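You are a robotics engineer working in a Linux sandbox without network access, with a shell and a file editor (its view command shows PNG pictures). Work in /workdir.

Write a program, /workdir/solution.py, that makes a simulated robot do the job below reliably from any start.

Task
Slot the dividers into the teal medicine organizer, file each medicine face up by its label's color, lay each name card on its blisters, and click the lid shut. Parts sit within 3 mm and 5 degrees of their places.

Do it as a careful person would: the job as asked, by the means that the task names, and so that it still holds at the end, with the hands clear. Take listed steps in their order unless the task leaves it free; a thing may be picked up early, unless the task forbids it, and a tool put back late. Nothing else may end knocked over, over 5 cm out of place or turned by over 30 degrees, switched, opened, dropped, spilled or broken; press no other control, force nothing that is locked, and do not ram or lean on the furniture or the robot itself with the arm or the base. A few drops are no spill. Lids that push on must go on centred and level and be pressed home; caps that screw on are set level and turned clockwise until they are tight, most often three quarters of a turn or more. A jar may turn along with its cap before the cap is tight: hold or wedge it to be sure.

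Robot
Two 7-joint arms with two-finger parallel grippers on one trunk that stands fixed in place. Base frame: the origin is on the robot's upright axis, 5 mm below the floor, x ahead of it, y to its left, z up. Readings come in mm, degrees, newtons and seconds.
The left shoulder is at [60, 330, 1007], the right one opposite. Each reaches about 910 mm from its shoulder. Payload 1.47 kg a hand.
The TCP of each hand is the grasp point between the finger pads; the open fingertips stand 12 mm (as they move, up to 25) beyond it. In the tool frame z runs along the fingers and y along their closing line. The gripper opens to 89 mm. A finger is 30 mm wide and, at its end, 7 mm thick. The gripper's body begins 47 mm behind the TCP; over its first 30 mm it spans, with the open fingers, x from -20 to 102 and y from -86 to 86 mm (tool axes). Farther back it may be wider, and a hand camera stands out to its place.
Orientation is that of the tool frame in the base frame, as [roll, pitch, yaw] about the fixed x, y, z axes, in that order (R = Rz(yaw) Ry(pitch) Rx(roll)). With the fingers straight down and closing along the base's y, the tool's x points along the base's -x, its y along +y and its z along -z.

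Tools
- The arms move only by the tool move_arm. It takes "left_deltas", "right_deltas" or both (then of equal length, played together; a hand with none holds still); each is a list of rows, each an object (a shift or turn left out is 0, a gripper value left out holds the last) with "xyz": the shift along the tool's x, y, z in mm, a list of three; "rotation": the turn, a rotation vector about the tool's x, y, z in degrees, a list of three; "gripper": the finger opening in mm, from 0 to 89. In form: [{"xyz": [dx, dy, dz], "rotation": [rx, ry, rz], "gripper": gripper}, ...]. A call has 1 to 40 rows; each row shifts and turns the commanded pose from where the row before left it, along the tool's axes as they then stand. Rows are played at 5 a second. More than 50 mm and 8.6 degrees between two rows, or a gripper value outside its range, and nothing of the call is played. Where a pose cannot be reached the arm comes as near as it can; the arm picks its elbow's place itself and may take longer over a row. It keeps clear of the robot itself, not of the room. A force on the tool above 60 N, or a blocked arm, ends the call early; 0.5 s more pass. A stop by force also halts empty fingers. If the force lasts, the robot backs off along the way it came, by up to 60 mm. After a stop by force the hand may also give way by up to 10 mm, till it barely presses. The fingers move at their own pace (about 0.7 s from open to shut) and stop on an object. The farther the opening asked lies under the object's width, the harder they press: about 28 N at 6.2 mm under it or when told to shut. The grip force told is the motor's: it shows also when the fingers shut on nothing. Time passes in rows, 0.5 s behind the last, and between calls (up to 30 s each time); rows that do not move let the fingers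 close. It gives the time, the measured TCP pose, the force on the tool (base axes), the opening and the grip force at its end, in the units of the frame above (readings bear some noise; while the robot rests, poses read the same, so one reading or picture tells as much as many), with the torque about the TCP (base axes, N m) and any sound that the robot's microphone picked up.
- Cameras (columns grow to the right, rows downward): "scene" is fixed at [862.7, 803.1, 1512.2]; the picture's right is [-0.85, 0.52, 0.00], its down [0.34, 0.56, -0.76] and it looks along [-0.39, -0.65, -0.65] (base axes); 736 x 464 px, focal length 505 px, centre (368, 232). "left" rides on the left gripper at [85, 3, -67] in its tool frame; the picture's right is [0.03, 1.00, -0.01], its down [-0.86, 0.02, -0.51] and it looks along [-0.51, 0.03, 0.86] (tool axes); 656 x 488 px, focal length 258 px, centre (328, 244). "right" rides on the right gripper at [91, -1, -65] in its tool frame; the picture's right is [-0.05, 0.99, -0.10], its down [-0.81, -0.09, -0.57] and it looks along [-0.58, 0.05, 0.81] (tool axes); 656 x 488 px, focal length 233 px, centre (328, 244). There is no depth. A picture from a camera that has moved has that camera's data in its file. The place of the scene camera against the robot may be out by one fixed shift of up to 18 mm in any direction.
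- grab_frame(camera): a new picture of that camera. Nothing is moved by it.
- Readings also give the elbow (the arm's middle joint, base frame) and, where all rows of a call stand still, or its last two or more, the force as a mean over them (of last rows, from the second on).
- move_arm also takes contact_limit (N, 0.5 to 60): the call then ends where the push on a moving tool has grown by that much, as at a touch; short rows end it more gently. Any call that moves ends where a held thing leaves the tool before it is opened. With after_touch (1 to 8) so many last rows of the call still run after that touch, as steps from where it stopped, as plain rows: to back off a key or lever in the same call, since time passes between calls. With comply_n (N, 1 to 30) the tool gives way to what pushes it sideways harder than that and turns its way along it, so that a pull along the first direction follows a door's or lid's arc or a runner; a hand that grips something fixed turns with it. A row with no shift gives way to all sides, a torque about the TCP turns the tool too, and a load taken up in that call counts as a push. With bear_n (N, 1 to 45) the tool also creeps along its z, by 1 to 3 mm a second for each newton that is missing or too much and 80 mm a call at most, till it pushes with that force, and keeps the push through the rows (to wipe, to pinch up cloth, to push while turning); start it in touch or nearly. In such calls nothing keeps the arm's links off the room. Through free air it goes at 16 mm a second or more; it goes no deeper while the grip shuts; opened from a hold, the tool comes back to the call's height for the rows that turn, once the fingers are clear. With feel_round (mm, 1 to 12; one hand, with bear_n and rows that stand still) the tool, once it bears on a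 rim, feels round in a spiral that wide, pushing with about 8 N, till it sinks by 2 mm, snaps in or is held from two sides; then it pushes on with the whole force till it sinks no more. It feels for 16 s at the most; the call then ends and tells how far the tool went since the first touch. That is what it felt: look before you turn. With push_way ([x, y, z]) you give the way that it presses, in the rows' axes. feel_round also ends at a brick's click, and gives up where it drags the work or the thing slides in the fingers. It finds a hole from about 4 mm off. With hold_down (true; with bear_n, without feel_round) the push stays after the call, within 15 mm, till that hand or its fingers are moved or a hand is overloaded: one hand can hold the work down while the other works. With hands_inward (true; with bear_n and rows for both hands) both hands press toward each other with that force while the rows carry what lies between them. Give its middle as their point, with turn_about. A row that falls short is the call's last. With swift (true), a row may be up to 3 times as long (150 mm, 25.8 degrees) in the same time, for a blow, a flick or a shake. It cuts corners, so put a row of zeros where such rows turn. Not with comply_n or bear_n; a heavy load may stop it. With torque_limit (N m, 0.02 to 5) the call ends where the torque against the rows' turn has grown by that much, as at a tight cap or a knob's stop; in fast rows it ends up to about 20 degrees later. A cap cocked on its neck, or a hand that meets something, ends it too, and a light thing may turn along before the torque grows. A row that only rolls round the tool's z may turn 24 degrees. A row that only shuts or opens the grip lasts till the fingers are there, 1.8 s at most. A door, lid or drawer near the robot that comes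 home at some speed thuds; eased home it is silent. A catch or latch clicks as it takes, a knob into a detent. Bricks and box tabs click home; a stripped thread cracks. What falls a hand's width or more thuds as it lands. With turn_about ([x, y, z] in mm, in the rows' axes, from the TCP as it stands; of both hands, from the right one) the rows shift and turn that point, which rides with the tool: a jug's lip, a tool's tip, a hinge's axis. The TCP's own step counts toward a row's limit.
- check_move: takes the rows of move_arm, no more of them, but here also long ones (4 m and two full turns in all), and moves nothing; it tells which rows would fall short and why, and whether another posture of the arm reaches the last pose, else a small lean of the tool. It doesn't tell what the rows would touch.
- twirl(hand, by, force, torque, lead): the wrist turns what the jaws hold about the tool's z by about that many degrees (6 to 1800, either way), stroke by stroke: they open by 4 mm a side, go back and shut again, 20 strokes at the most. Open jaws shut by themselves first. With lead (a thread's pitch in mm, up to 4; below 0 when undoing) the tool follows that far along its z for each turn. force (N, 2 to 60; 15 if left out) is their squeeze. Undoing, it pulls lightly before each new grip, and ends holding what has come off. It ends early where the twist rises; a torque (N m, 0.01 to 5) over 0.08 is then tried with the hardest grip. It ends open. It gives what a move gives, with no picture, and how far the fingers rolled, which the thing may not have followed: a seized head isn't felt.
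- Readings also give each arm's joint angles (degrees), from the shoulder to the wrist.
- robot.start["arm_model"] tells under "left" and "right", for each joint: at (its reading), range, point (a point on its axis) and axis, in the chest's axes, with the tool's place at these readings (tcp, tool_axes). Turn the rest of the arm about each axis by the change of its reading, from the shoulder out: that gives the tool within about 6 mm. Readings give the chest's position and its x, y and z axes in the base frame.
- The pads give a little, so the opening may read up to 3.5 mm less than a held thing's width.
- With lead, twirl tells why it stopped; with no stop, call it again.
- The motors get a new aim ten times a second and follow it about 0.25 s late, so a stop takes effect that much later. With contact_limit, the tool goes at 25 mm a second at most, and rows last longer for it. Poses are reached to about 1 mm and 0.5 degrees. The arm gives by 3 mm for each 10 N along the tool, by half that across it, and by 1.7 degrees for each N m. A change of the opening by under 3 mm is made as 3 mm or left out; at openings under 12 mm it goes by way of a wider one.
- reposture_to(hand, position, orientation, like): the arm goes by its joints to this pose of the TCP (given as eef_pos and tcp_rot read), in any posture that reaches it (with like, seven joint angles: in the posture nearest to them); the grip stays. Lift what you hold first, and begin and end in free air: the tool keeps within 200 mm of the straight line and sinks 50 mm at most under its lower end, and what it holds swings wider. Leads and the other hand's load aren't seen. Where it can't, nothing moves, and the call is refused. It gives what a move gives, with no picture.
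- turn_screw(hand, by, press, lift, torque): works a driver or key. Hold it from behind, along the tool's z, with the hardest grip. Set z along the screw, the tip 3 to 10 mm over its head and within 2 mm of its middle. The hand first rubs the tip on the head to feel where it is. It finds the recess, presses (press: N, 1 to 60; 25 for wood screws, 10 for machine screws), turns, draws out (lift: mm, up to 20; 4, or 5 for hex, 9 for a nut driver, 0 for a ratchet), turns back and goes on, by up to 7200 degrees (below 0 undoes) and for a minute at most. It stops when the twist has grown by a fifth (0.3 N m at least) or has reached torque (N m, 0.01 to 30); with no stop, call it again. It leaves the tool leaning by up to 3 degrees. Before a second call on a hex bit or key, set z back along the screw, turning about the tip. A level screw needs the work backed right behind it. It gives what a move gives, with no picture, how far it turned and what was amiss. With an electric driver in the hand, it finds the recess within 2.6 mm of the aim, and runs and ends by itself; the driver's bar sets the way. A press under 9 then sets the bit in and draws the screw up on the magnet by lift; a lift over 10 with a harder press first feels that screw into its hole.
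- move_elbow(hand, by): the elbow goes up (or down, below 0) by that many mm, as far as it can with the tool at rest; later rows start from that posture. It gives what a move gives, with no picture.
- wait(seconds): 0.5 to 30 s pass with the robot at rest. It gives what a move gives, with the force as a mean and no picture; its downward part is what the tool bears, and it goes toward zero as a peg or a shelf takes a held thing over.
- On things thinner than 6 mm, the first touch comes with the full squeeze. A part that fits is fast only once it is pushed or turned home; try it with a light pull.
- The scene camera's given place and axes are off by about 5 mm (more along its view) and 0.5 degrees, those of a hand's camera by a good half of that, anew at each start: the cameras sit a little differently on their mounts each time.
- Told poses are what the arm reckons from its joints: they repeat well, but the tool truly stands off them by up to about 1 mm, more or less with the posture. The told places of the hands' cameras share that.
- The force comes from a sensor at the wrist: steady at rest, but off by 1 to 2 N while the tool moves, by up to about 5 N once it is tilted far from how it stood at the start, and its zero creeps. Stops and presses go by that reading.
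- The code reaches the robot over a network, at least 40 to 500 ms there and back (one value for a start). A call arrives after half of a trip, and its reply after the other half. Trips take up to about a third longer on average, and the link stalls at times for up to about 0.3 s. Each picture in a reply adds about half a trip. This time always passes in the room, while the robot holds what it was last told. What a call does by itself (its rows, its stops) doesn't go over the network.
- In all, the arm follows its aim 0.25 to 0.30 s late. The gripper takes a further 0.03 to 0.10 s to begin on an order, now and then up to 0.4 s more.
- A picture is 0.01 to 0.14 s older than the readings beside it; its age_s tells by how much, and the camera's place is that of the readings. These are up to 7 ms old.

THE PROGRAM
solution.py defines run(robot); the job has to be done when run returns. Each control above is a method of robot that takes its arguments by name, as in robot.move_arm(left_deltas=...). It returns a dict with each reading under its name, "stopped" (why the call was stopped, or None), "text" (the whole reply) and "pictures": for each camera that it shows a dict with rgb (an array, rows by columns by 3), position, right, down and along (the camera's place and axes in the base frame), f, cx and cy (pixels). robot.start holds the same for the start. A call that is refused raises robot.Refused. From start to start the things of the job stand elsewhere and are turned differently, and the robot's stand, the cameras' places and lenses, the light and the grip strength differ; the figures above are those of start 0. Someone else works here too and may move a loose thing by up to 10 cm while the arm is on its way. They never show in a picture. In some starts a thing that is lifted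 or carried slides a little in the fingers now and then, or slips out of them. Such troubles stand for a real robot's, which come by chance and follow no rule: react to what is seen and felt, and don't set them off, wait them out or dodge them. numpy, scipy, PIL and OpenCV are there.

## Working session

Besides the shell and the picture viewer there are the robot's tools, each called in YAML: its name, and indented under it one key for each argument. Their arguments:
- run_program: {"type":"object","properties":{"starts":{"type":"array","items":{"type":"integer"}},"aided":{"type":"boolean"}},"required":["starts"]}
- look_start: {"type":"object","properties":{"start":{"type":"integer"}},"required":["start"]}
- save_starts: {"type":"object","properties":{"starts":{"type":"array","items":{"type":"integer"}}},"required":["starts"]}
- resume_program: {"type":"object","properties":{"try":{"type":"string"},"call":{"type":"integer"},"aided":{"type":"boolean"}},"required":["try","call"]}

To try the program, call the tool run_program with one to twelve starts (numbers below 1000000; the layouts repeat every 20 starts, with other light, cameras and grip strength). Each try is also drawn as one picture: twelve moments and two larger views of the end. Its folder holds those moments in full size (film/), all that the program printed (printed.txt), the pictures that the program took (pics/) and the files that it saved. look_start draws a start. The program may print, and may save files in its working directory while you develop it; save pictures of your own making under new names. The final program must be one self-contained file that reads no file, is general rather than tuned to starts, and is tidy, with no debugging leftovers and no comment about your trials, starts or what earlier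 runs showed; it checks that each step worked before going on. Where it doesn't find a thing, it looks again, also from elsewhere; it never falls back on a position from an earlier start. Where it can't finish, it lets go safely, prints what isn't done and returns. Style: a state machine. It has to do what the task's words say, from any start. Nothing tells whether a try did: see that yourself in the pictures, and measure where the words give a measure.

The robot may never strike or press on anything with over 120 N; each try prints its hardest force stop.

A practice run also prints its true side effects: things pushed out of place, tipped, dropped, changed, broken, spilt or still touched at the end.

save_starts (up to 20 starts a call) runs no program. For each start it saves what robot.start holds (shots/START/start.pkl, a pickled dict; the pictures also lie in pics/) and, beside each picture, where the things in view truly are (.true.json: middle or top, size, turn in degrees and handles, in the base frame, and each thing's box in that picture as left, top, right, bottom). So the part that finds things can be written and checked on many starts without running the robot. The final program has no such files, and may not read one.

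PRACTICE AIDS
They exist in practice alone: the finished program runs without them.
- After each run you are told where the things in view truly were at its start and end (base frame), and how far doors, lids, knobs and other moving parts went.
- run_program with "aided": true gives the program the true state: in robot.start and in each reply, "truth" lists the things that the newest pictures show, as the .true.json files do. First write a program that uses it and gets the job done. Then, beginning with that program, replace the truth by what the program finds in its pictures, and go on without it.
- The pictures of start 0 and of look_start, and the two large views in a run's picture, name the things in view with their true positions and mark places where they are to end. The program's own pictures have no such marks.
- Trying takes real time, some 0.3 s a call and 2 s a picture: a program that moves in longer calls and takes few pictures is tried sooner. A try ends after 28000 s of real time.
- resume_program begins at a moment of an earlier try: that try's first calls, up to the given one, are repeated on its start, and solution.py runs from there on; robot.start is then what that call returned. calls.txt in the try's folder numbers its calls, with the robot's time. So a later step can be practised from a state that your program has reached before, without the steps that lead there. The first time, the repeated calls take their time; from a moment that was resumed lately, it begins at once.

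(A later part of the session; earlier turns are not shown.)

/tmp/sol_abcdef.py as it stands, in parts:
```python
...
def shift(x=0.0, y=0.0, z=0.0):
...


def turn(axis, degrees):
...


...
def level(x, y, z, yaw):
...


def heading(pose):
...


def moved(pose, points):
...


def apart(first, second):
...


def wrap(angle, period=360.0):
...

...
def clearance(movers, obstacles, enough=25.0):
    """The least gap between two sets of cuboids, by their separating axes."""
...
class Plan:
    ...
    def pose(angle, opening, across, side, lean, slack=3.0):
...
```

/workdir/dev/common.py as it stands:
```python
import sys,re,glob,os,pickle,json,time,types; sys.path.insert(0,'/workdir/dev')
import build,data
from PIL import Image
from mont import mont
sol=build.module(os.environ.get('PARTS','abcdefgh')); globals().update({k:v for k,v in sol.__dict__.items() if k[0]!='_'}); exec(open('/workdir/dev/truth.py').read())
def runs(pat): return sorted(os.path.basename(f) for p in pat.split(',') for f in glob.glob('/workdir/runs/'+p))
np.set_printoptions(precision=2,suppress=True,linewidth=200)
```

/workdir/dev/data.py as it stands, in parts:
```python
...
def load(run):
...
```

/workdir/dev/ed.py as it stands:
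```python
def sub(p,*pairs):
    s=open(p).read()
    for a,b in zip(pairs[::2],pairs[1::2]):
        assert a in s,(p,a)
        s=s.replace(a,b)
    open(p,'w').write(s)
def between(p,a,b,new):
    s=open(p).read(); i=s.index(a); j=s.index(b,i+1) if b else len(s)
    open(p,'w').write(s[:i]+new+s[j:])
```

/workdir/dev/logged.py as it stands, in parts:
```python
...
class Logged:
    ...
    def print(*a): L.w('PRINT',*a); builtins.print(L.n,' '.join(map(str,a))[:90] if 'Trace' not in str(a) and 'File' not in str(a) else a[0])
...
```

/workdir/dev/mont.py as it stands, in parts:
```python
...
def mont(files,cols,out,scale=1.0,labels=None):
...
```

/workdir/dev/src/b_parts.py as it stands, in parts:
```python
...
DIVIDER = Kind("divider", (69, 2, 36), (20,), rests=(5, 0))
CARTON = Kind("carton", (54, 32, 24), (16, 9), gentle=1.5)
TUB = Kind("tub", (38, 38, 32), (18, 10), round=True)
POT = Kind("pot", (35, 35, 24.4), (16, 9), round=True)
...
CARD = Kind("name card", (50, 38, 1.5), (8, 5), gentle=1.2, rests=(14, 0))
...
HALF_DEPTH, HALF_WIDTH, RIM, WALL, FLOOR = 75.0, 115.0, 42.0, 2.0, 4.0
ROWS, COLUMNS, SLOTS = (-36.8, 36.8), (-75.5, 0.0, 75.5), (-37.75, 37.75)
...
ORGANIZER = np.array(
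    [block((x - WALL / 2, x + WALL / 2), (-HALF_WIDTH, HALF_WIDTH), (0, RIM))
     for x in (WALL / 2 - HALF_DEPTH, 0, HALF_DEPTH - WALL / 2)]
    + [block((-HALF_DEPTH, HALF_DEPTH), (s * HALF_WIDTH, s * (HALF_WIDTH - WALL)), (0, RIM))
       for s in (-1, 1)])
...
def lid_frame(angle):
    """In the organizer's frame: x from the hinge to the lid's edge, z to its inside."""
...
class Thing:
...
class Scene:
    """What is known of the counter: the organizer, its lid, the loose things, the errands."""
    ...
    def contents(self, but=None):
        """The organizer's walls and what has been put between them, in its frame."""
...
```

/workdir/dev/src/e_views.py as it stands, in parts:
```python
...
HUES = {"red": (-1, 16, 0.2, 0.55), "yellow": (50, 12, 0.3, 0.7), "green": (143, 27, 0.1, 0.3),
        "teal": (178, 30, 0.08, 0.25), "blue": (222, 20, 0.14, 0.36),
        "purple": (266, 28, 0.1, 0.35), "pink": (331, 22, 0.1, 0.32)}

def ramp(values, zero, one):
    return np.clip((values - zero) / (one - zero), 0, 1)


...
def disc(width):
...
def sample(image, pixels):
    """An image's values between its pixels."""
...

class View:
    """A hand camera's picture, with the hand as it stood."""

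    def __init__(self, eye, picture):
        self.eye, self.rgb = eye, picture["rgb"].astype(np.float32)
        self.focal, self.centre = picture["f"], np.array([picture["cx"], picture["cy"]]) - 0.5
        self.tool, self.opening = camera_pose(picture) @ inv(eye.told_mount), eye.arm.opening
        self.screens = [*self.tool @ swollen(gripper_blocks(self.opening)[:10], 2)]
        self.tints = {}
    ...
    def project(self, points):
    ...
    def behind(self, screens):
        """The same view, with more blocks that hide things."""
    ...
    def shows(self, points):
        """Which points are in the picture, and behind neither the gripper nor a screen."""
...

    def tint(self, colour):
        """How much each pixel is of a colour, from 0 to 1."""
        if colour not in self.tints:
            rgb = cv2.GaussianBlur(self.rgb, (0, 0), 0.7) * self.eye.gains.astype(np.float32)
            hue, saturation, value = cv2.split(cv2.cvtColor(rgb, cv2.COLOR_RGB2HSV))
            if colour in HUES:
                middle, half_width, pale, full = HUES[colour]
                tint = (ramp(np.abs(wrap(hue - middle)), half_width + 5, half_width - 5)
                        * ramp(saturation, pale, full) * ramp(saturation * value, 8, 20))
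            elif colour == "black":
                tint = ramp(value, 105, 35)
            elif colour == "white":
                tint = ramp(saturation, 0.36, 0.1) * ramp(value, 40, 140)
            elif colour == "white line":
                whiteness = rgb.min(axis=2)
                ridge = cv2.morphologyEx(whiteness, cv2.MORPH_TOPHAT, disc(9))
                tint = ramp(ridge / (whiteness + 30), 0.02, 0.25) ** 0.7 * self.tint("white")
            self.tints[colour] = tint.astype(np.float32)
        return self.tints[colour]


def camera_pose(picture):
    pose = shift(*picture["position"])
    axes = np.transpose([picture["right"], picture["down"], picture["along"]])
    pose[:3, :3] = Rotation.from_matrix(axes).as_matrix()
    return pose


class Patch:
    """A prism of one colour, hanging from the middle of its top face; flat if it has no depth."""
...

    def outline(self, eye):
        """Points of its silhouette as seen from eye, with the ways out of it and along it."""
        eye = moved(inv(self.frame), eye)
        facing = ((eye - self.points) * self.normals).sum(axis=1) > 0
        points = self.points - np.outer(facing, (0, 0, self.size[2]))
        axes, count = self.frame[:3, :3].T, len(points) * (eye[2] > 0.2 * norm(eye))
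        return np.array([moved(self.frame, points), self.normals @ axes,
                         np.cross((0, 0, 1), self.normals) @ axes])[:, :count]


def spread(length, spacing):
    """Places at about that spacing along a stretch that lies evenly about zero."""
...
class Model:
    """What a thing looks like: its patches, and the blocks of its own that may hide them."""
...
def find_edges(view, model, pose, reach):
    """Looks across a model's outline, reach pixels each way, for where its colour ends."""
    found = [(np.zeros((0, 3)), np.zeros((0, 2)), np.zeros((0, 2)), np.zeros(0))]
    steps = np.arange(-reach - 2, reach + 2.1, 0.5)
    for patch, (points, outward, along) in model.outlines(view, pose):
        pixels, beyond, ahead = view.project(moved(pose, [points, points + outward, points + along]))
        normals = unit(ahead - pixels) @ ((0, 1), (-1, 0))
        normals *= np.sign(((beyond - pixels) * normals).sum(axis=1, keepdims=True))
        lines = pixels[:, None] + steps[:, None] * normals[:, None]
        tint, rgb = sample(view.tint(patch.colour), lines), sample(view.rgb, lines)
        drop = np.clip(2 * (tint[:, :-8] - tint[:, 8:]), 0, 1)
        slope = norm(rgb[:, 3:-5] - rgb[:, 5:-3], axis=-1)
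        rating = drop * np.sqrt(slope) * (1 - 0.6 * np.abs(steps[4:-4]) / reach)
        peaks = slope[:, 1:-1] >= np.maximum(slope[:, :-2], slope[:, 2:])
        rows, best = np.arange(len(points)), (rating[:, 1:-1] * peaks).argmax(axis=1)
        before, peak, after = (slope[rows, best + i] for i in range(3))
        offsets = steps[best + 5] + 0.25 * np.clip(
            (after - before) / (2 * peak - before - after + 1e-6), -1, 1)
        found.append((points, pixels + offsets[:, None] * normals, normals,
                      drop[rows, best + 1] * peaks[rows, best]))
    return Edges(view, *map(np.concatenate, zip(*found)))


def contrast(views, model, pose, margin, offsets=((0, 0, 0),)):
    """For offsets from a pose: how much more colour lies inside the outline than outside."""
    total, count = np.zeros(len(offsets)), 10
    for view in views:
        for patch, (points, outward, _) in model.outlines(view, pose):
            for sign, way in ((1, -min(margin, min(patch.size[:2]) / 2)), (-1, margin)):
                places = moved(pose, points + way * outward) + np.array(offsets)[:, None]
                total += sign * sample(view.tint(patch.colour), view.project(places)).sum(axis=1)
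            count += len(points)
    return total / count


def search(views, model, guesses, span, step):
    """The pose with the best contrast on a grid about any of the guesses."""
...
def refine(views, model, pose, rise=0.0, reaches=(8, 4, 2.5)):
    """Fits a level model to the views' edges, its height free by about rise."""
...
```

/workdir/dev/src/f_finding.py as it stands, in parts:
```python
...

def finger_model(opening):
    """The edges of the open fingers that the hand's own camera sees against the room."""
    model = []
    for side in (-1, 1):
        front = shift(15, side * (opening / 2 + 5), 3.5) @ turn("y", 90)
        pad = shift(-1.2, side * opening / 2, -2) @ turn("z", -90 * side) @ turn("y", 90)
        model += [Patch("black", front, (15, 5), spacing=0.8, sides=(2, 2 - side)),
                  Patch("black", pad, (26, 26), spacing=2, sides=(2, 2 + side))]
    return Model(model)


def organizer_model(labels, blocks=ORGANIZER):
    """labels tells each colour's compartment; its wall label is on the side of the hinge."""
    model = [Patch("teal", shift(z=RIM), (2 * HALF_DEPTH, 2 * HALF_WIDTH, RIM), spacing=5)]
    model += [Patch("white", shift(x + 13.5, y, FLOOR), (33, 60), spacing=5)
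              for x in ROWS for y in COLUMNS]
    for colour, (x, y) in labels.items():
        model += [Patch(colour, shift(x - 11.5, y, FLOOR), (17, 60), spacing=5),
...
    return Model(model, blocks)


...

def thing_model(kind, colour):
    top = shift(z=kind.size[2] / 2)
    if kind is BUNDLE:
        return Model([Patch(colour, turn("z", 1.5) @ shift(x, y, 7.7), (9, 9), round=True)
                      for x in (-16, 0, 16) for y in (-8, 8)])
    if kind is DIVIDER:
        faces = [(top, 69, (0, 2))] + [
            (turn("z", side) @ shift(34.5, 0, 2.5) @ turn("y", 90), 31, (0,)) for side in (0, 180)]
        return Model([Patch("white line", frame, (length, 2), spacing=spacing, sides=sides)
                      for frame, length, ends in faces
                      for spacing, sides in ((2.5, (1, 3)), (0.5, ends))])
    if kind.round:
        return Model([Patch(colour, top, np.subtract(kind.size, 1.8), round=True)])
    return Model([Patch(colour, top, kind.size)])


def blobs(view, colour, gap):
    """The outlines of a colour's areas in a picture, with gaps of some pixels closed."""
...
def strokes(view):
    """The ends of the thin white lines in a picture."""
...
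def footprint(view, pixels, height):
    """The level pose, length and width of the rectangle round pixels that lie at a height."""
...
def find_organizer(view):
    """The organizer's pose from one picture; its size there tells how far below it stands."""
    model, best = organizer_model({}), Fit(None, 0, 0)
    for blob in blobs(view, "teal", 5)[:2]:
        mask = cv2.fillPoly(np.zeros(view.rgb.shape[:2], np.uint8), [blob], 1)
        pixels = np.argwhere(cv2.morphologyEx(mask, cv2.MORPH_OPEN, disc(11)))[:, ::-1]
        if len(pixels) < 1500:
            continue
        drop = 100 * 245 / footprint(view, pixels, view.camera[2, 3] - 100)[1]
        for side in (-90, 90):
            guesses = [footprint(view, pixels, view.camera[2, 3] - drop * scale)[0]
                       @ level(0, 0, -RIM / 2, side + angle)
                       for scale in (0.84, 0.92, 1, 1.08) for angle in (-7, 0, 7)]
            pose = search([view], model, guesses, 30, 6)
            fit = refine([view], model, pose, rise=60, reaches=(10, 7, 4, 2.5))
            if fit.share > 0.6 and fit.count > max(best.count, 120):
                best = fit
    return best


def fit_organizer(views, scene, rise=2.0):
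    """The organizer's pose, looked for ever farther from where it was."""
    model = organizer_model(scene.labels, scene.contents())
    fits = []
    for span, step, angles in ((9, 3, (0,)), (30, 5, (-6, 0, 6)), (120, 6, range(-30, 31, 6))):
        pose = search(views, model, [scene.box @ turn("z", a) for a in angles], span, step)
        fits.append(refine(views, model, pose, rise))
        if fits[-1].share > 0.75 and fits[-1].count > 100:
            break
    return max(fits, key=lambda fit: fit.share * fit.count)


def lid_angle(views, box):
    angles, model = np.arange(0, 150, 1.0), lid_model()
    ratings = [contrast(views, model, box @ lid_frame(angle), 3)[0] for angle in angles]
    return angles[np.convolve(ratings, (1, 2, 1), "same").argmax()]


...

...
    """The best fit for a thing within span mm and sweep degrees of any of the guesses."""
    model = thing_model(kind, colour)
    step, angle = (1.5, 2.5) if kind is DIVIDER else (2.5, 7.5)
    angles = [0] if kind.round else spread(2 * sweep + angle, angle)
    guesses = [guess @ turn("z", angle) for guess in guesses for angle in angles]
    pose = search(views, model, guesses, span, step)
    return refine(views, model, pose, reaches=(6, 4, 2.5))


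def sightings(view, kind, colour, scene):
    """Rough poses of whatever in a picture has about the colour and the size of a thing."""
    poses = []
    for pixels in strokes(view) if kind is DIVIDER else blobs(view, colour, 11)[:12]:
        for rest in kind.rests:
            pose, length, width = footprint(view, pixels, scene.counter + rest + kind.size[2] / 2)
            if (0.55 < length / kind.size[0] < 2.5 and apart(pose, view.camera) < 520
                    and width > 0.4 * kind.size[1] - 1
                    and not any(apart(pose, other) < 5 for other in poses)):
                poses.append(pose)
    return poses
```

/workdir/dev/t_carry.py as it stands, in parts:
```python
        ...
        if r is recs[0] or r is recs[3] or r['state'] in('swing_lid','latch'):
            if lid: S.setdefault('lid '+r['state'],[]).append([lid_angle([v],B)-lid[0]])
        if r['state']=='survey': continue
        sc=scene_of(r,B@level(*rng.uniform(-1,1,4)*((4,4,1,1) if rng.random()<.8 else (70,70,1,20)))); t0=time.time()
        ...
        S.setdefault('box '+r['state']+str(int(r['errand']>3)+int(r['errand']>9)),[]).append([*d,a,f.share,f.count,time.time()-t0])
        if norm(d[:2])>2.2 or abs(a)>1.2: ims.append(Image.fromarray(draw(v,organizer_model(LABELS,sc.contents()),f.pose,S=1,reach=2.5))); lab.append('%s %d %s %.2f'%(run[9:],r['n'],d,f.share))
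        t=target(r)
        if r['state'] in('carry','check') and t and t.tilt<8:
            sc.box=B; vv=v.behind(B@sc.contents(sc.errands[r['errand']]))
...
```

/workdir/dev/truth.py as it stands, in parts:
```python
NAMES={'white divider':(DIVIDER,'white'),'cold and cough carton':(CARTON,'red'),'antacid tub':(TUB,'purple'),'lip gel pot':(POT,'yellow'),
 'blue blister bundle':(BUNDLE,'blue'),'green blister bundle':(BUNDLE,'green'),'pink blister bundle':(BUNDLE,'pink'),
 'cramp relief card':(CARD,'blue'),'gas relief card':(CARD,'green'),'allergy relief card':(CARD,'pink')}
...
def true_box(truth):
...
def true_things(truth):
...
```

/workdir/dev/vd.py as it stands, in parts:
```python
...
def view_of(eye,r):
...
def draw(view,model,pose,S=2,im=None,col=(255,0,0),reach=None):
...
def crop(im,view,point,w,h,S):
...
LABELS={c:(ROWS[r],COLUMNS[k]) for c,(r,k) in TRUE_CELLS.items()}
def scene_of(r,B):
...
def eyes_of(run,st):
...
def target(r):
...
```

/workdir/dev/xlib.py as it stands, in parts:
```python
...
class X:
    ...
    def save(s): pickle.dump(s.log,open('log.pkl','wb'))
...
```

View /workdir/tmp/m.png

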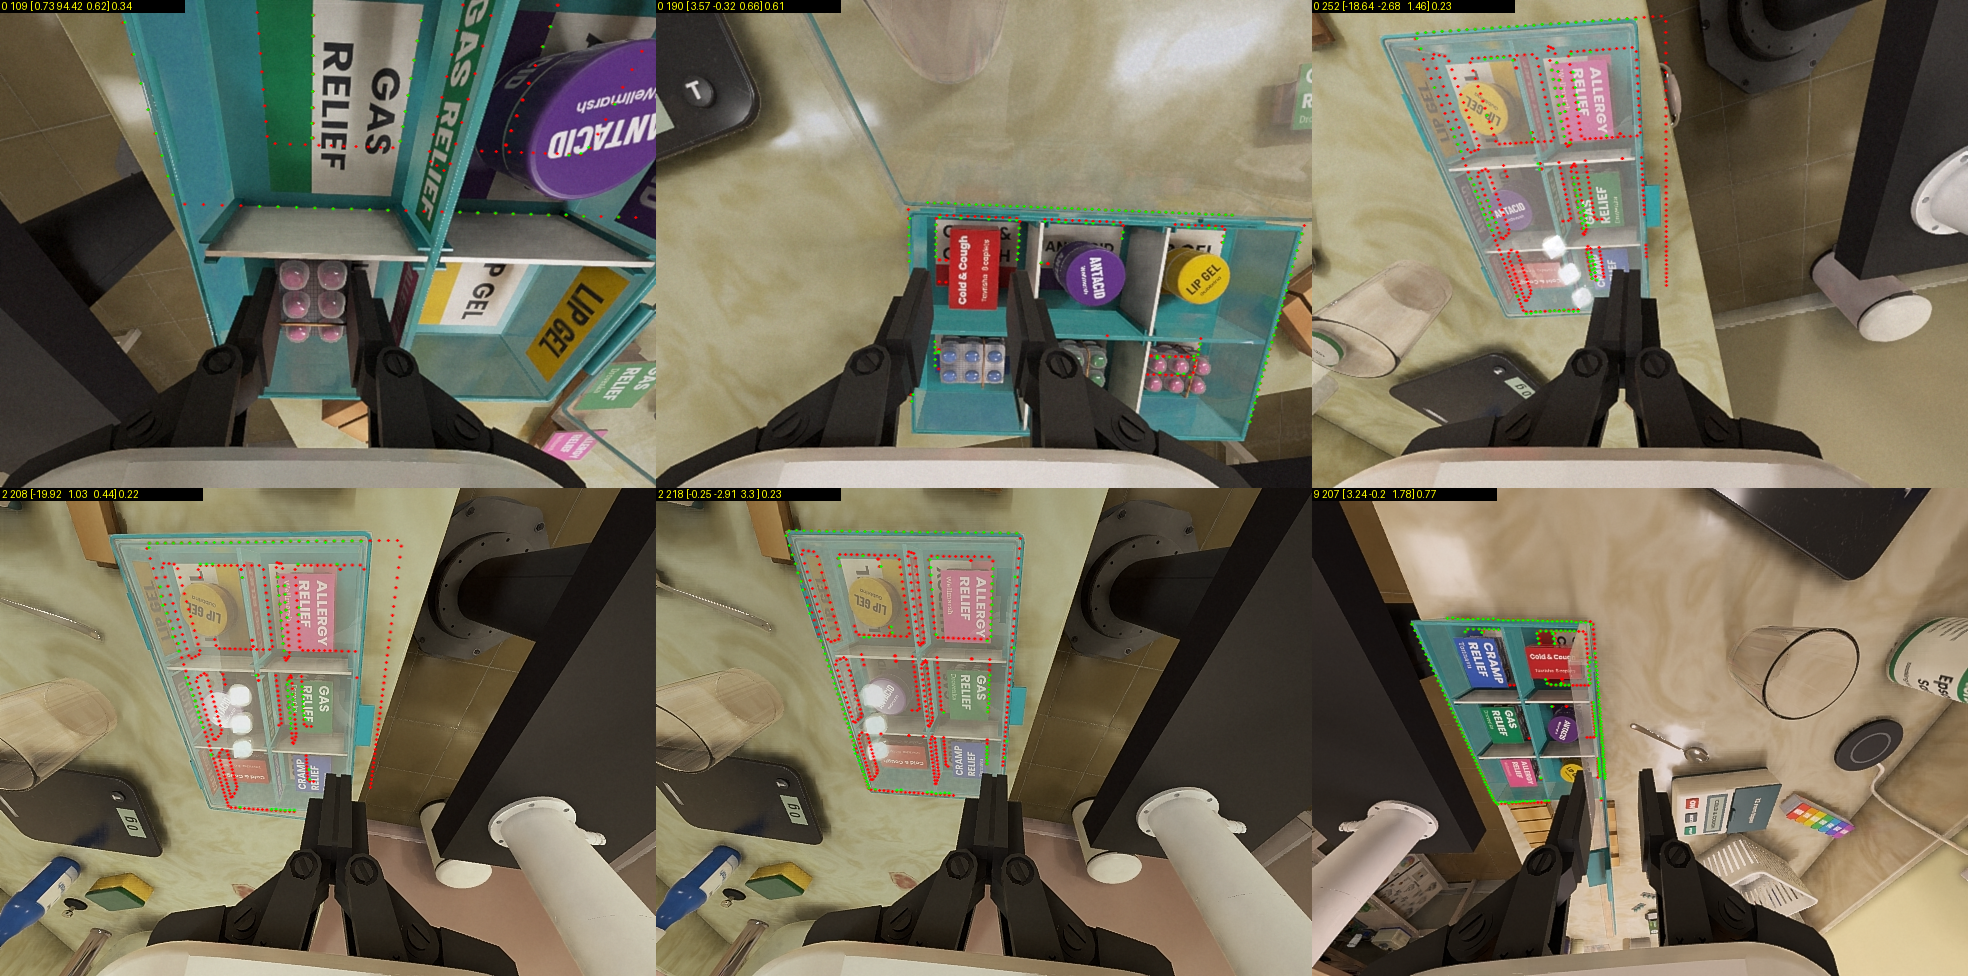

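```bash
cd /workdir && grep -ho '"now": [0-9.]*' shots/*/pics/*scene.true.json | sort | uniq -c; cat > dev/t_check.py <<'E'
import os; os.environ['PARTS']='abcdef'
import sys; sys.path.insert(0,'/workdir/dev')
from vd import *
rng=np.random.default_rng(0); S={}; ims=[]; lab=[]
for run in runs(sys.argv[1] if sys.argv[1:] else '007*,008*'):
    st,recs=data.load(run); E=eyes_of(run,st)
    for r in recs:
        B=true_box(r['truth'])
        if r['state']!='check' or B is None: continue
        t=target(r)
        if t and t.tilt<8 and t.kind in(TUB,POT,CARTON):
            v=view_of(E[r['cam']],r); sc=scene_of(r,B); vv=v.behind(B@sc.contents(sc.errands[r['errand']]))
            f=fit_thing([vv],t.kind,t.colour,[t.pose@level(*rng.uniform(-3,3,2),0,0)],6,5); d=(f.pose-t.pose)[:3,3]@turn('z',heading(v.tool))[:3,:3]; a=0 if t.kind.round else heading(inv(t.pose)@f.pose)
            S.setdefault(r['state']+' '+t.kind.name,[]).append([*d[:2],a,f.share,f.count])
            if norm(d[:2])>1.8 or f.share<.55: ims.append(crop(draw(vv,thing_model(t.kind,t.colour),f.pose,reach=2.5),v,t.pose[:3,3],240,280,2)); lab.append('%s %d %.1f %.1f %.2f'%(run[9:],r['n'],d[0],d[1],f.share))
for k,a in sorted(S.items()):
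    a=np.array(a); print('%-20s'%k,len(a),'med',np.median(a,0),'std',a.std(0)[:4],'min',a.min(0),'max',a.max(0)[:4])
print(len(ims)); mont(ims[:16],8,'/workdir/tmp/m.png',1,lab)
E
python3 dev/t_check.py
cat > /tmp/l.py <<'E'
import os; os.environ['PARTS']='abcdef'
import sys; sys.path.insert(0,'/workdir/dev')
from vd import *
A=0;W=0
for run in runs('007*,008*'):
    st,recs=data.load(run); E=eyes_of(run,st)
    for r in recs[:6]:
        B=true_box(st['truth']); v=view_of(E[r['cam']],r)
        X,Y=np.meshgrid(np.arange(-10,180,.4),np.arange(-130,130,.4),indexing='ij'); P=moved(B@lid_frame(122),np.stack([X,Y,0*X],-1))
        c=sample(v.rgb*v.eye.gains.astype(np.float32),v.project(P)); w=v.shows(P.reshape(-1,3)).reshape(X.shape)
        A=A+w*np.log((c[...,1]+c[...,2]+40)/(2*c[...,0]+40)); W=W+w
im=np.clip(128+600*A/np.maximum(W,1),0,255).astype(np.uint8); im=np.dstack([im]*3); im[25::25,::25]=(255,0,0)
a=Image.open('tmp/m.png'); M=Image.new('RGB',(a.width,a.height+475)); M.paste(a); M.paste(Image.fromarray(im),(0,a.height)); M.paste(Image.fromarray((W*255/W.max()).astype(np.uint8)),(660,a.height)); M.save('tmp/m.png')
E
python3 /tmp/l.py
```

```text
      4 "now": 
     34 "now": 122.0
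check carton         15 med [ 0.73  0.2   0.04  0.84 50.  ] std [1.82 0.43 0.36 0.04] min [-5.72 -0.89 -0.63  0.76 47.  ] max [2.04 1.07 0.95 0.91]
check pot            15 med [-0.18  0.25  0.    0.54 22.  ] std [3.24 1.2  0.   0.23] min [-0.92 -2.81  0.    0.25 10.  ] max [8.9  2.64 0.   0.93]
check tub            15 med [-0.27  0.06  0.    0.62 28.  ] std [1.86 0.71 0.   0.13] min [-7.25 -1.5   0.    0.4  18.  ] max [0.99 2.01 0.   0.84]
15
```

View /workdir/tmp/m.png

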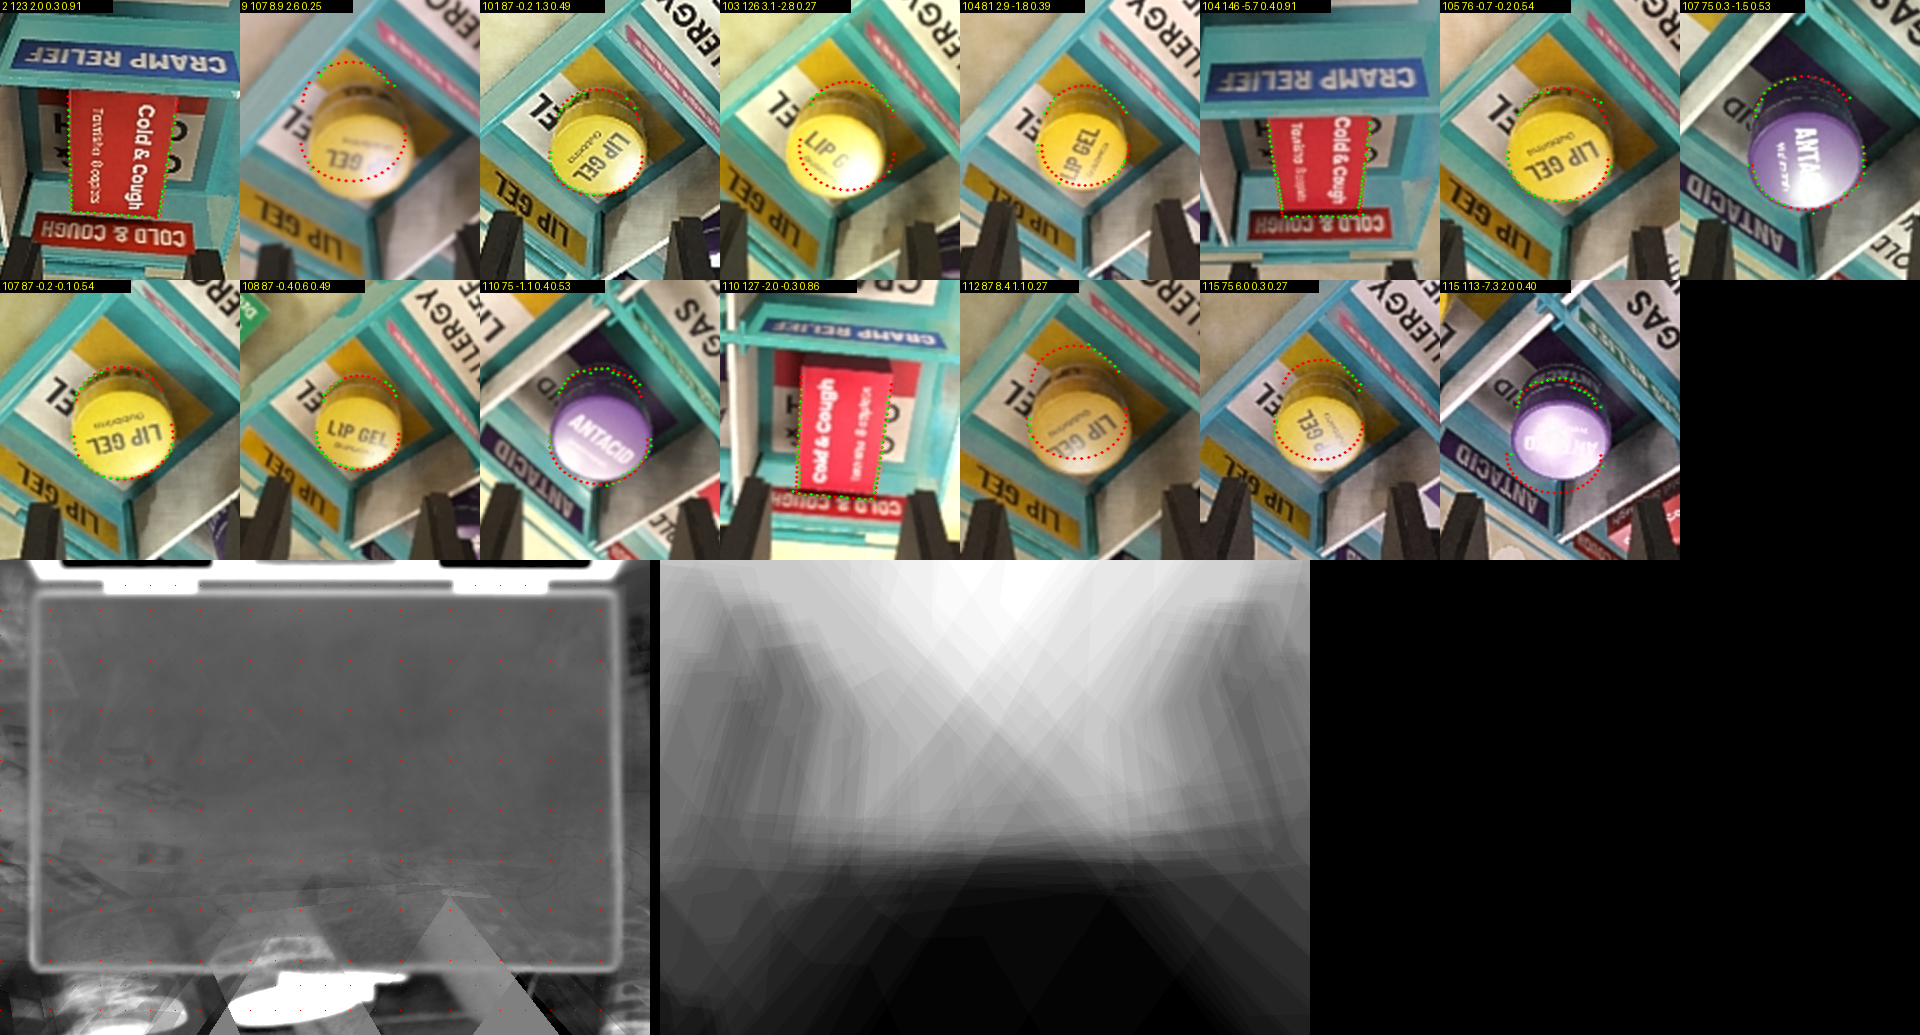

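```bash
cd /workdir && python3 - <<'E'
import sys; sys.path.insert(0,'/workdir/dev')
from ed import *
f='/workdir/dev/src/e_views.py'
between(f,'    def tint(self','def camera_pose','''    def tint(self, colour):
        if colour not in self.tints:
            rgb = cv2.GaussianBlur(self.rgb, (0, 0), 0.7) * np.float32(self.eye.gains)
            self.tints[colour] = np.float32(likeness(rgb, colour))
        return self.tints[colour]


''')
sub(f,'class View:','''def likeness(rgb, colour):
    """How much each pixel is of a colour, from 0 to 1; for ANY, how bright it is."""
    hue, saturation, value = cv2.split(cv2.cvtColor(rgb, cv2.COLOR_RGB2HSV))
    if colour == ANY:
        return ramp(value, 40, 240)
    if colour == "black":
        return ramp(value, 115, 35)
    if colour == "white":
        return ramp(saturation, 0.36, 0.1) * ramp(value, 40, 140)
    if colour == "white line":
        whiteness = rgb.min(axis=2)
        ridge = cv2.morphologyEx(whiteness, cv2.MORPH_TOPHAT, disc(9))
        return ramp(ridge / (whiteness + 30), 0.02, 0.25) ** 0.7 * likeness(rgb, "white")
    if colour == "teal line":
        coolness = np.log((rgb[..., 1] + rgb[..., 2] + 40) / (2 * rgb[..., 0] + 40))
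        return ramp(cv2.morphologyEx(coolness, cv2.MORPH_TOPHAT, disc(15)), 0.03, 0.2)
    middle, half_width, pale, full = HUES[colour]
    return (ramp(np.abs(wrap(hue - middle)), half_width + 5, half_width - 5)
            * ramp(saturation, pale, full) * ramp(saturation * value, 8, 20))


class View:''','''

def ramp(''','''ANY = "any"         # stands for a face that is just brighter or darker than what is round it


def ramp(''','''    def outline(self, eye):''','''    def excess(self, inside, outside):
        return np.abs(inside - outside) if self.colour == ANY else inside - outside

    def outline(self, eye):''','2 * (tint[:, :-8] - tint[:, 8:])','2 * patch.excess(tint[:, :-8], tint[:, 8:])')
between(f,'            for sign, way in','            count += len','''            inside, outside = (
                sample(view.tint(patch.colour),
                       view.project(moved(pose, points + way * outward) + np.array(offsets)[:, None]))
                for way in (-min(margin, min(patch.size[:2]) / 2), margin))
            total += patch.excess(inside, outside).sum(axis=1)
''')
f='/workdir/dev/src/f_finding.py'
between(f,'def organizer_model','def thing_model','''def organizer_model(scene):
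    """The outline but for the hinge's side, and the labels; with the lid down, the outline."""
    if scene.lid < 60:
        return Model([Patch("teal", shift(z=RIM + 3), (154, 234, RIM + 1))])
    model = [Patch("teal", shift(z=RIM), (2 * HALF_DEPTH, 2 * HALF_WIDTH, RIM),
                   spacing=5, sides=(1, 2, 3))]
    model += [Patch("white", shift(x + 13.5, y, FLOOR), (33, 60), spacing=5)
              for x in ROWS for y in COLUMNS]
    for colour, (x, y) in scene.labels.items():
        model += [Patch(colour, shift(x - 11.5, y, FLOOR), (17, 60), spacing=5),
                  Patch(colour, shift(x + 35, y, 29.8) @ turn("y", -90), (16, 60), spacing=5)]
    return Model(model, scene.contents())


def lid_model():
    rims = (80, -116.5, (140, 2)), (80, 116.5, (140, 2)), (154, 0, (2, 220))
    return Model([Patch("teal line", shift(x, y) @ turn("x", face), size, spacing=6)
                  for x, y, size in rims for face in (0, 180)])


''')
sub(f,'''    if kind.round:
        return Model([Patch(colour, top, np.subtract(kind.size, 1.8), round=True)])
    return Model([Patch(colour, top, kind.size)])
''','''    if kind is CARD:
        return Model([Patch(colour, top, kind.size[:2])])
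    size = np.subtract(kind.size, 1.8 * kind.round)
    return Model([Patch(colour, top, size, kind.round), Patch(ANY, top, size[:2], kind.round)])
''','organizer_model({})','organizer_model(Scene())','organizer_model(scene.labels, scene.contents())','organizer_model(scene)','np.arange(0, 150, 1.0)','np.arange(80, 150, 1.0)','lid_frame(angle), 3)','lid_frame(angle), 4)')
sub('/workdir/dev/t_carry.py','organizer_model(LABELS,sc.contents())','organizer_model(sc)',"if lid: S","if lid and lid[0]>80: S","        if r['state'] in('carry','check') and t","        if 0 and t","if r['state']=='survey': continue","if r['state']=='survey' or r['errand']<9 or r['state']=='swing_lid' and lid and lid[0]<120: continue")
E
python3 dev/t_carry.py; cp tmp/m.png tmp/m2.png; python3 dev/t_hover.py | grep -A2 -E '^(tub|pot|carton)'; python3 dev/t_check.py
```

```text
box carry1           21 med [0.29 -0.06 -0.24 -0.02 0.92 270 0.07] std [0.58 0.51 0.81 0.13] min [-0.92 -0.43 -1.1 -0.17 0.74 137 0.05] max [1.2 1.6 1.1 0.37]
box carry2           48 med [0.24 -0.03 -0.83 -0.07 0.84 226 0.06] std [0.51 0.69 0.59 0.23] min [-0.88 -2.3 -1.9 -0.49 0.63 108 0.05] max [1.2 1.1 1.4 0.48]
box check1           13 med [0.46 0.16 -0.66 0.01 0.9 242 0.06] std [0.61 0.57 0.6 0.15] min [-0.9 -0.52 -1.2 -0.19 0.81 151 0.05] max [1 1.4 1.2 0.39]
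box check2           44 med [0.27 0.01 -0.92 -0.06 0.86 241 0.06] std [2.1 2.3 0.6 0.26] min [-12 -1.7 -1.6 -0.53 0.12 30 0.05] max [2.2 14 1.3 0.44]
box latch2           30 med [-0.77 0.75 -0.74 -0.13 0.69 184 0.37] std [0.84 11 0.81 0.35] min [-3.4 -2.3 -1.6 -0.71 0.42 93 0.02] max [0.79 61 1.6 0.71]
box place1           8 med [0.56 -0.04 0.96 -0.02 0.88 218 0.06] std [28 16 0.35 5.7] min [-0.72 -0.82 -0.05 -0.06 0.14 17 0.05] max [86 49 1.1 17]
box place2           4 med [-0.26 0.94 -0.59 -0.08 0.75 170 0.36] std [0.15 0.11 0.07 0.03] min [-0.43 0.89 -0.73 -0.11 0.74 156 0.05] max [-0.03 1.2 -0.56 -0.03]
box swing_lid2       15 med [0.18 0.23 -1.2 0.1 0.91 151 0.06] std [0.62 0.63 0.76 0.23] min [-1.1 -1.7 -1.9 -0.26 0.76 128 0.05] max [0.85 1 0.85 0.38]
lid survey           30 med [2] std [8] min [-29] max [12]
lid swing_lid        45 med [0] std [7.5] min [-29] max [1.3]
14
tub 15 
 mean [-0.2   0.06  0.    0.    0.76  0.4   0.02] std [0.46 0.44 0.   0.   0.12 0.07 0.  ] 
 min [-0.81 -0.57  0.    0.    0.53  0.3   0.02] max [0.95 1.25 0.   0.   0.96 0.56 0.02]
--
pot 15 
 mean [-0.11 -0.06  0.13  0.    0.62  0.34  0.02] std [0.5  0.73 0.13 0.   0.17 0.1  0.  ] 
 min [-1.16 -1.47 -0.13  0.    0.37  0.18  0.02] max [0.68 1.12 0.2  0.   0.89 0.55 0.02]
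carton 15 
 mean [0.1  0.02 0.   0.   0.72 0.51 0.02] std [0.72 0.48 0.   0.39 0.14 0.1  0.  ] 
 min [-1.63 -1.02  0.   -0.81  0.44  0.27  0.02] max [0.93 0.88 0.   0.81 0.93 0.63 0.03]
check carton         15 med [  0.59   0.21  -0.04   0.85 112.  ] std [1.63 0.44 0.37 0.04] min [-5.69 -0.87 -0.65  0.79 95.  ] max [1.3  1.08 1.07 0.93]
check pot            15 med [ 0.26  0.06  0.    0.67 55.  ] std [0.76 0.46 0.   0.12] min [-1.09 -0.6   0.    0.49 40.  ] max [1.45 1.48 0.   0.92]
check tub            15 med [ 0.66  0.14  0.    0.72 65.  ] std [0.6  0.54 0.   0.07] min [-0.39 -1.12  0.    0.62 56.  ] max [1.49 0.91 0.   0.82]
4
```

```bash
cd /workdir && python3 - <<'E'
import sys; sys.path.insert(0,'/workdir/dev')
from ed import *
f='/workdir/dev/src/f_finding.py'
between(f,'def fit_thing',None,'''def fit_thing(views, kind, colour, guesses, span=8, sweep=12):
    """The best fit for a thing within span mm and sweep degrees of any of the guesses."""
    model = thing_model(kind, colour)
    step, angle = (1.5, 2.5) if kind is DIVIDER else (2.5, 7.5)
    angles = [0] if kind.round else spread(2 * sweep + angle, angle)
    guesses = [guess @ turn("z", angle) for guess in guesses for angle in angles]
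    return refine(views, model, search(views, model, guesses, span, step), reaches=(6, 4, 2.5))


def sightings(view, kind, colour, height):
    """Poses at which one picture seems to show a thing whose middle is at a height."""
    guesses = []
    for pixels in strokes(view) if kind is DIVIDER else blobs(view, colour, 11)[:12]:
        pose, length, width = footprint(view, pixels, height + kind.size[2] / 2 * (kind is DIVIDER))
        pose[2, 3] = height
        if (0.55 < length / kind.size[0] < 3 and width > 0.4 * kind.size[1] - 1
                and apart(pose, view.camera) < SIGHT
                and not any(apart(pose, other) < 6 for other in guesses)):
            guesses.append(pose)
            span = max(10, abs(length - kind.size[0]) / 2)
            fit = fit_thing([view], kind, colour, [pose], span, 3 if kind is DIVIDER else 90)
            if fit.share > 0.4:
                yield fit.pose


def find_things(views, kind, colour, scene):
    """Where the views agree on a thing of that kind and colour, the plainest first."""
    model, found = thing_model(kind, colour), []
    for view, rest in itertools.product(views, kind.rests):
        for pose in sightings(view, kind, colour, scene.counter + rest + kind.size[2] / 2):
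            near = [other for other in views if apart(pose, other.camera) < SIGHT + 50]
            fit = refine(near, model, pose, reaches=(6, 4, 2.5))
            found.append((contrast(near, model, fit.pose, 2.5)[0], fit))
    things = []
    for rating, fit in sorted(found, key=lambda option: -option[0] * option[1].share):
        if not any(clearance(fit.pose @ kind.block, np.array([t.pose @ kind.block])) < 6 for t in things):
            things.append(Thing(kind, colour, fit.pose))
            things[-1].info = rating, fit.share, fit.count
    return things


''')
sub(f,'def finger_model','''SIGHT = 450.0       # beyond this from the camera the small things are too small to tell


def finger_model''')
E
cat > dev/t_survey.py <<'E'
import os; os.environ['PARTS']='abcdef'
import sys; sys.path.insert(0,'/workdir/dev')
from vd import *
S={}; F={}; ims=[]; lab=[]
for run in runs(sys.argv[1] if sys.argv[1:] else '007*,008*'):
    st,recs=data.load(run); E=eyes_of(run,st); R=[r for r in recs if r['state']=='survey']; B=true_box(R[0]['truth']); sc=Scene(box=B)
    V=[view_of(E[r['cam']],r).behind(B@ORGANIZER) for r in R]; T=sum((true_things(r['truth']) for r in R),[]); t0=time.time()
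    for kind,colour in {(t.kind,t.colour) for t in T}:
        n=0
        for t in find_things(V,kind,colour,sc):
            u=min((u for u in T if (u.kind,u.colour)==(kind,colour)),key=lambda u:apart(u.pose,t.pose)); d=apart(u.pose,t.pose); a=0 if kind.round else abs(wrap(heading(inv(u.pose)@t.pose),180))
            q=t.info[0]*t.info[1]
            if d<15: S.setdefault(kind.name,[]).append([d,a,*t.info,q]); n+=1
            else: F.setdefault(kind.name,[[0]*4]).append([*t.info,q])
            if (d<15 and (d>3.5 or a>4 or q<.12)) or (d>=15 and q>.25):
                v=min(V,key=lambda v:apart(v.camera,t.pose)+1e3*(not v.shows(t.pose[None,:3,3])[0]))
                ims.append(crop(draw(v,thing_model(kind,colour),t.pose,reach=2.5),v,t.pose[:3,3],240,240,2)); lab.append('%s %s %.1f %.2f %.2f %d'%(run[9:],kind.name[:6],d,*t.info))
        if n!=(4 if kind is DIVIDER else 1): print(run,kind.name,colour,n)
    print(lid_angle(V,B),end=' ')
print(time.time()-t0)
for k,a in sorted(S.items()):
    a=np.array(a); f=np.array(F.get(k,[[0]*4])); print('%-15s'%k,len(a),'med',np.median(a,0),'min',a.min(0)[2:],'max',a.max(0)[:2],'FALSE',len(f),np.sort(f[:,3])[::-1][:5])
print(len(ims)); mont(ims[:32],8,'/workdir/tmp/m.png',1,lab)
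E
time python3 dev/t_survey.py
```

```text
007_start0 blister bundle blue 0
124.0 124.0 007_start9 blister bundle green 0
007_start9 name card green 2
125.0 008_start101 name card pink 2
123.0 008_start103 divider white 3
123.0 008_start104 name card green 2
122.0 008_start105 blister bundle green 0
008_start105 blister bundle blue 0
008_start105 blister bundle pink 0
123.0 008_start106 blister bundle blue 0
124.0 008_start107 blister bundle blue 0
008_start107 blister bundle pink 0
124.0 124.0 008_start110 blister bundle green 0
124.0 008_start112 blister bundle green 0
123.0 008_start115 blister bundle blue 0
123.0 124.0 008_start119 blister bundle green 0
008_start119 blister bundle pink 0
123.0 13.598469734191895
blister bundle  32 med [  0.9    0.32   0.73   0.91 198.     0.66] min [  0.42   0.74 122.     0.31] max [2.42 1.83] FALSE 73 [0.18 0.17 0.16 0.14 0.14]
carton          15 med [  0.51   0.22   0.49   0.72 388.     0.34] min [  0.34   0.53 141.     0.18] max [1.57 0.78] FALSE 14 [0.12 0.11 0.07 0.06 0.05]
divider         59 med [  0.59   0.4    0.77   0.94 168.     0.72] min [  0.52   0.72 114.     0.38] max [5.2 2.1] FALSE 305 [0.54 0.54 0.52 0.49 0.42]
name card       48 med [  1.13   0.4    0.67   0.81 192.     0.54] min [ 0.23  0.3  70.    0.07] max [14.74  1.63] FALSE 201 [0.27 0.27 0.25 0.24 0.23]
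pot             15 med [  0.81   0.     0.51   0.79 234.     0.41] min [ 0.37  0.56 87.    0.21] max [2.24 0.  ] FALSE 8 [0.1  0.1  0.09 0.08 0.08]
tub             15 med [  0.46   0.     0.45   0.76 212.     0.35] min [  0.36   0.61 141.     0.25] max [1.45 0.  ] FALSE 3 [0.04 0.03 0.  ]
24
real	3m38.815s
user	3m39.046s
sys	0m0.392s
```

View /workdir/tmp/m.png

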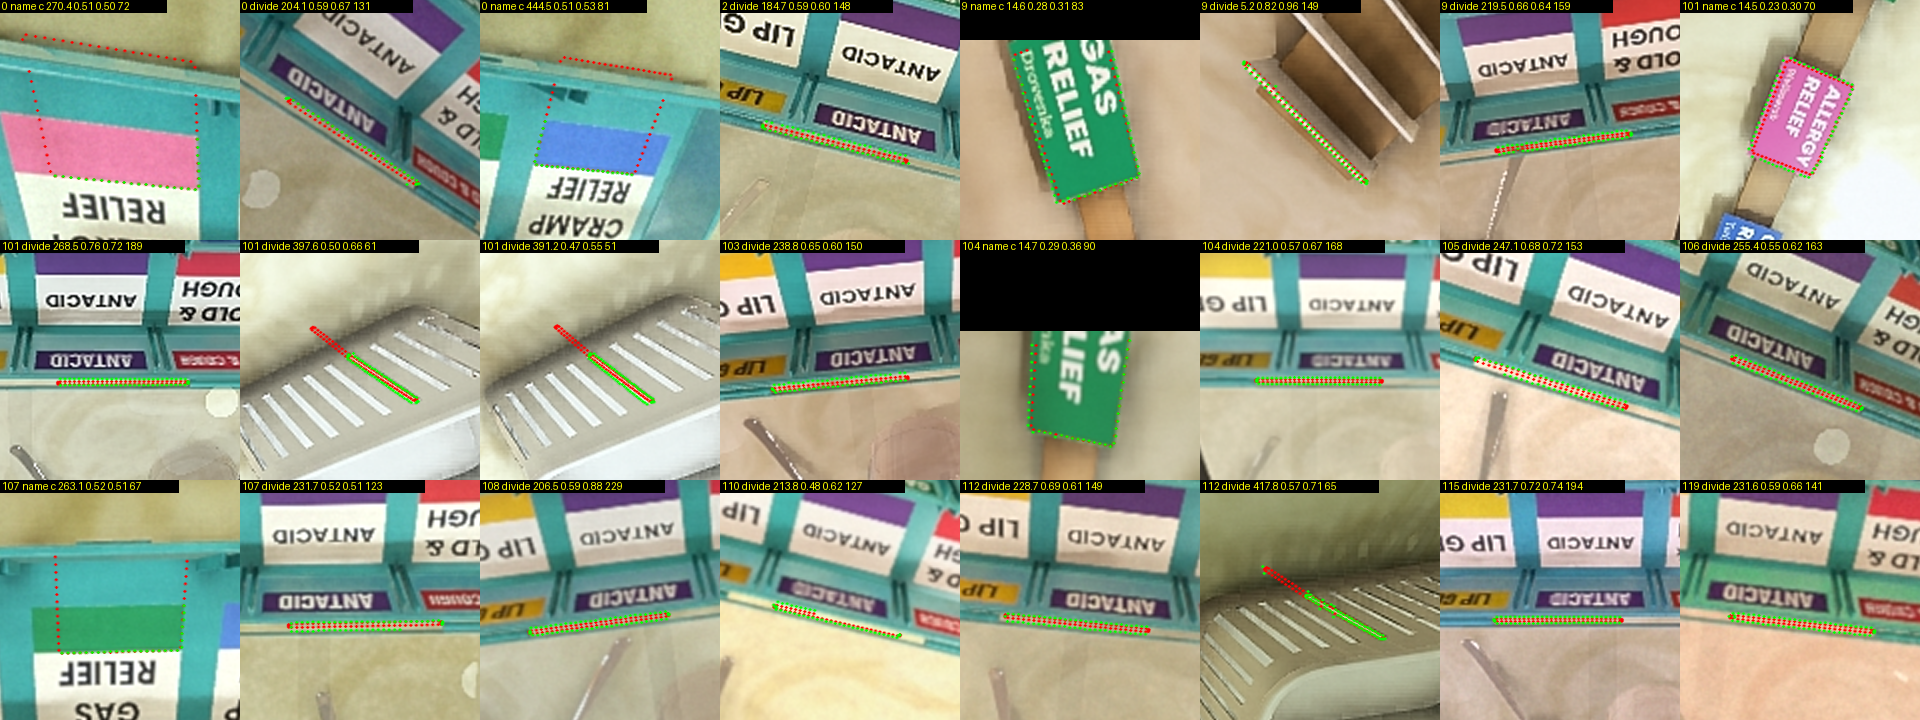

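```bash
cd /workdir && cat > dev/moves.py <<'E'
import os; os.environ['PARTS']='abcd'
import sys; sys.path.insert(0,'/workdir/dev')
from common import *
for run in runs(sys.argv[1]):
    L=pickle.load(open('/workdir/runs/'+run+'/log.pkl','rb')); last={}
    for r in [dict(n=0,state='start',truth=L['start']['truth'],errand=None,tool=np.eye(4))]+L['pics']:
        cur=r['errands'][r['errand']][:2] if r['errand'] is not None else None
        for t in r['truth']:
            n=t['name']
            if 'divider' in n and 'holder' not in n or 'lid' in n or 'centre' not in t or sum(u['name']==n for u in r['truth'])>1: continue
            c=np.array(t['centre'])
            mine=n in NAMES and cur==(NAMES[n][0].name,NAMES[n][1]) and r['state'] in('carry','check','place')
            if n in last and norm(c-last[n][0])>7 and not mine: print(run[9:],n,'moved',c-last[n][0],'yaw',t.get('yaw',0)-last[n][3],'between',last[n][1],'(dist %d)'%last[n][2],'and',r['n'],r['state'],cur,'(dist %d)'%norm(r['tool'][:3,3]-last[n][0]))
            last[n]=(c,(r['n'],r['state']),norm(r['tool'][:3,3]-c),t.get('yaw',0))
E
python3 dev/moves.py '007*,008*'
```

```text
0 pink blister bundle moved [ 0.  0. 30.] yaw 0.0 between (121, 'place') (dist 26) and 123 recover ('blister bundle', 'pink') (dist 56)
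0 pink blister bundle moved [ -2.   1. -30.] yaw -4.0 between (123, 'recover') (dist 26) and 127 recover ('blister bundle', 'pink') (dist 84)
101 cold and cough carton moved [ 7. -1.  0.] yaw -2.0 between (185, 'swing_lid') (dist 198) and 188 swing_lid ('name card', 'blue') (dist 136)
101 blue blister bundle moved [8. 1. 0.] yaw -2.0 between (185, 'swing_lid') (dist 237) and 188 swing_lid ('name card', 'blue') (dist 88)
101 cramp relief card moved [8. 2. 0.] yaw -1.0 between (185, 'swing_lid') (dist 227) and 188 swing_lid ('name card', 'blue') (dist 78)
103 blue blister bundle moved [42. 90.  0.] yaw 5.0 between (140, 'approach') (dist 83) and 152 recover ('blister bundle', 'blue') (dist 20)
103 pink blister bundle moved [ 0.  1. 31.] yaw 0.0 between (197, 'place') (dist 19) and 199 recover ('blister bundle', 'pink') (dist 50)
103 pink blister bundle moved [ 12.  -3. -35.] yaw -14.0 between (199, 'recover') (dist 19) and 203 recover ('blister bundle', 'pink') (dist 74)
103 allergy relief card moved [-1. -1. 30.] yaw 0.0 between (259, 'place') (dist 16) and 261 recover ('name card', 'pink') (dist 46)
103 allergy relief card moved [-11.  -6. -40.] yaw -14.0 between (261, 'recover') (dist 16) and 265 recover ('name card', 'pink') (dist 58)
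106 pink blister bundle moved [-87.  22.   0.] yaw 2.0 between (101, 'check') (dist 217) and 103 approach ('blister bundle', 'pink') (dist 84)
```

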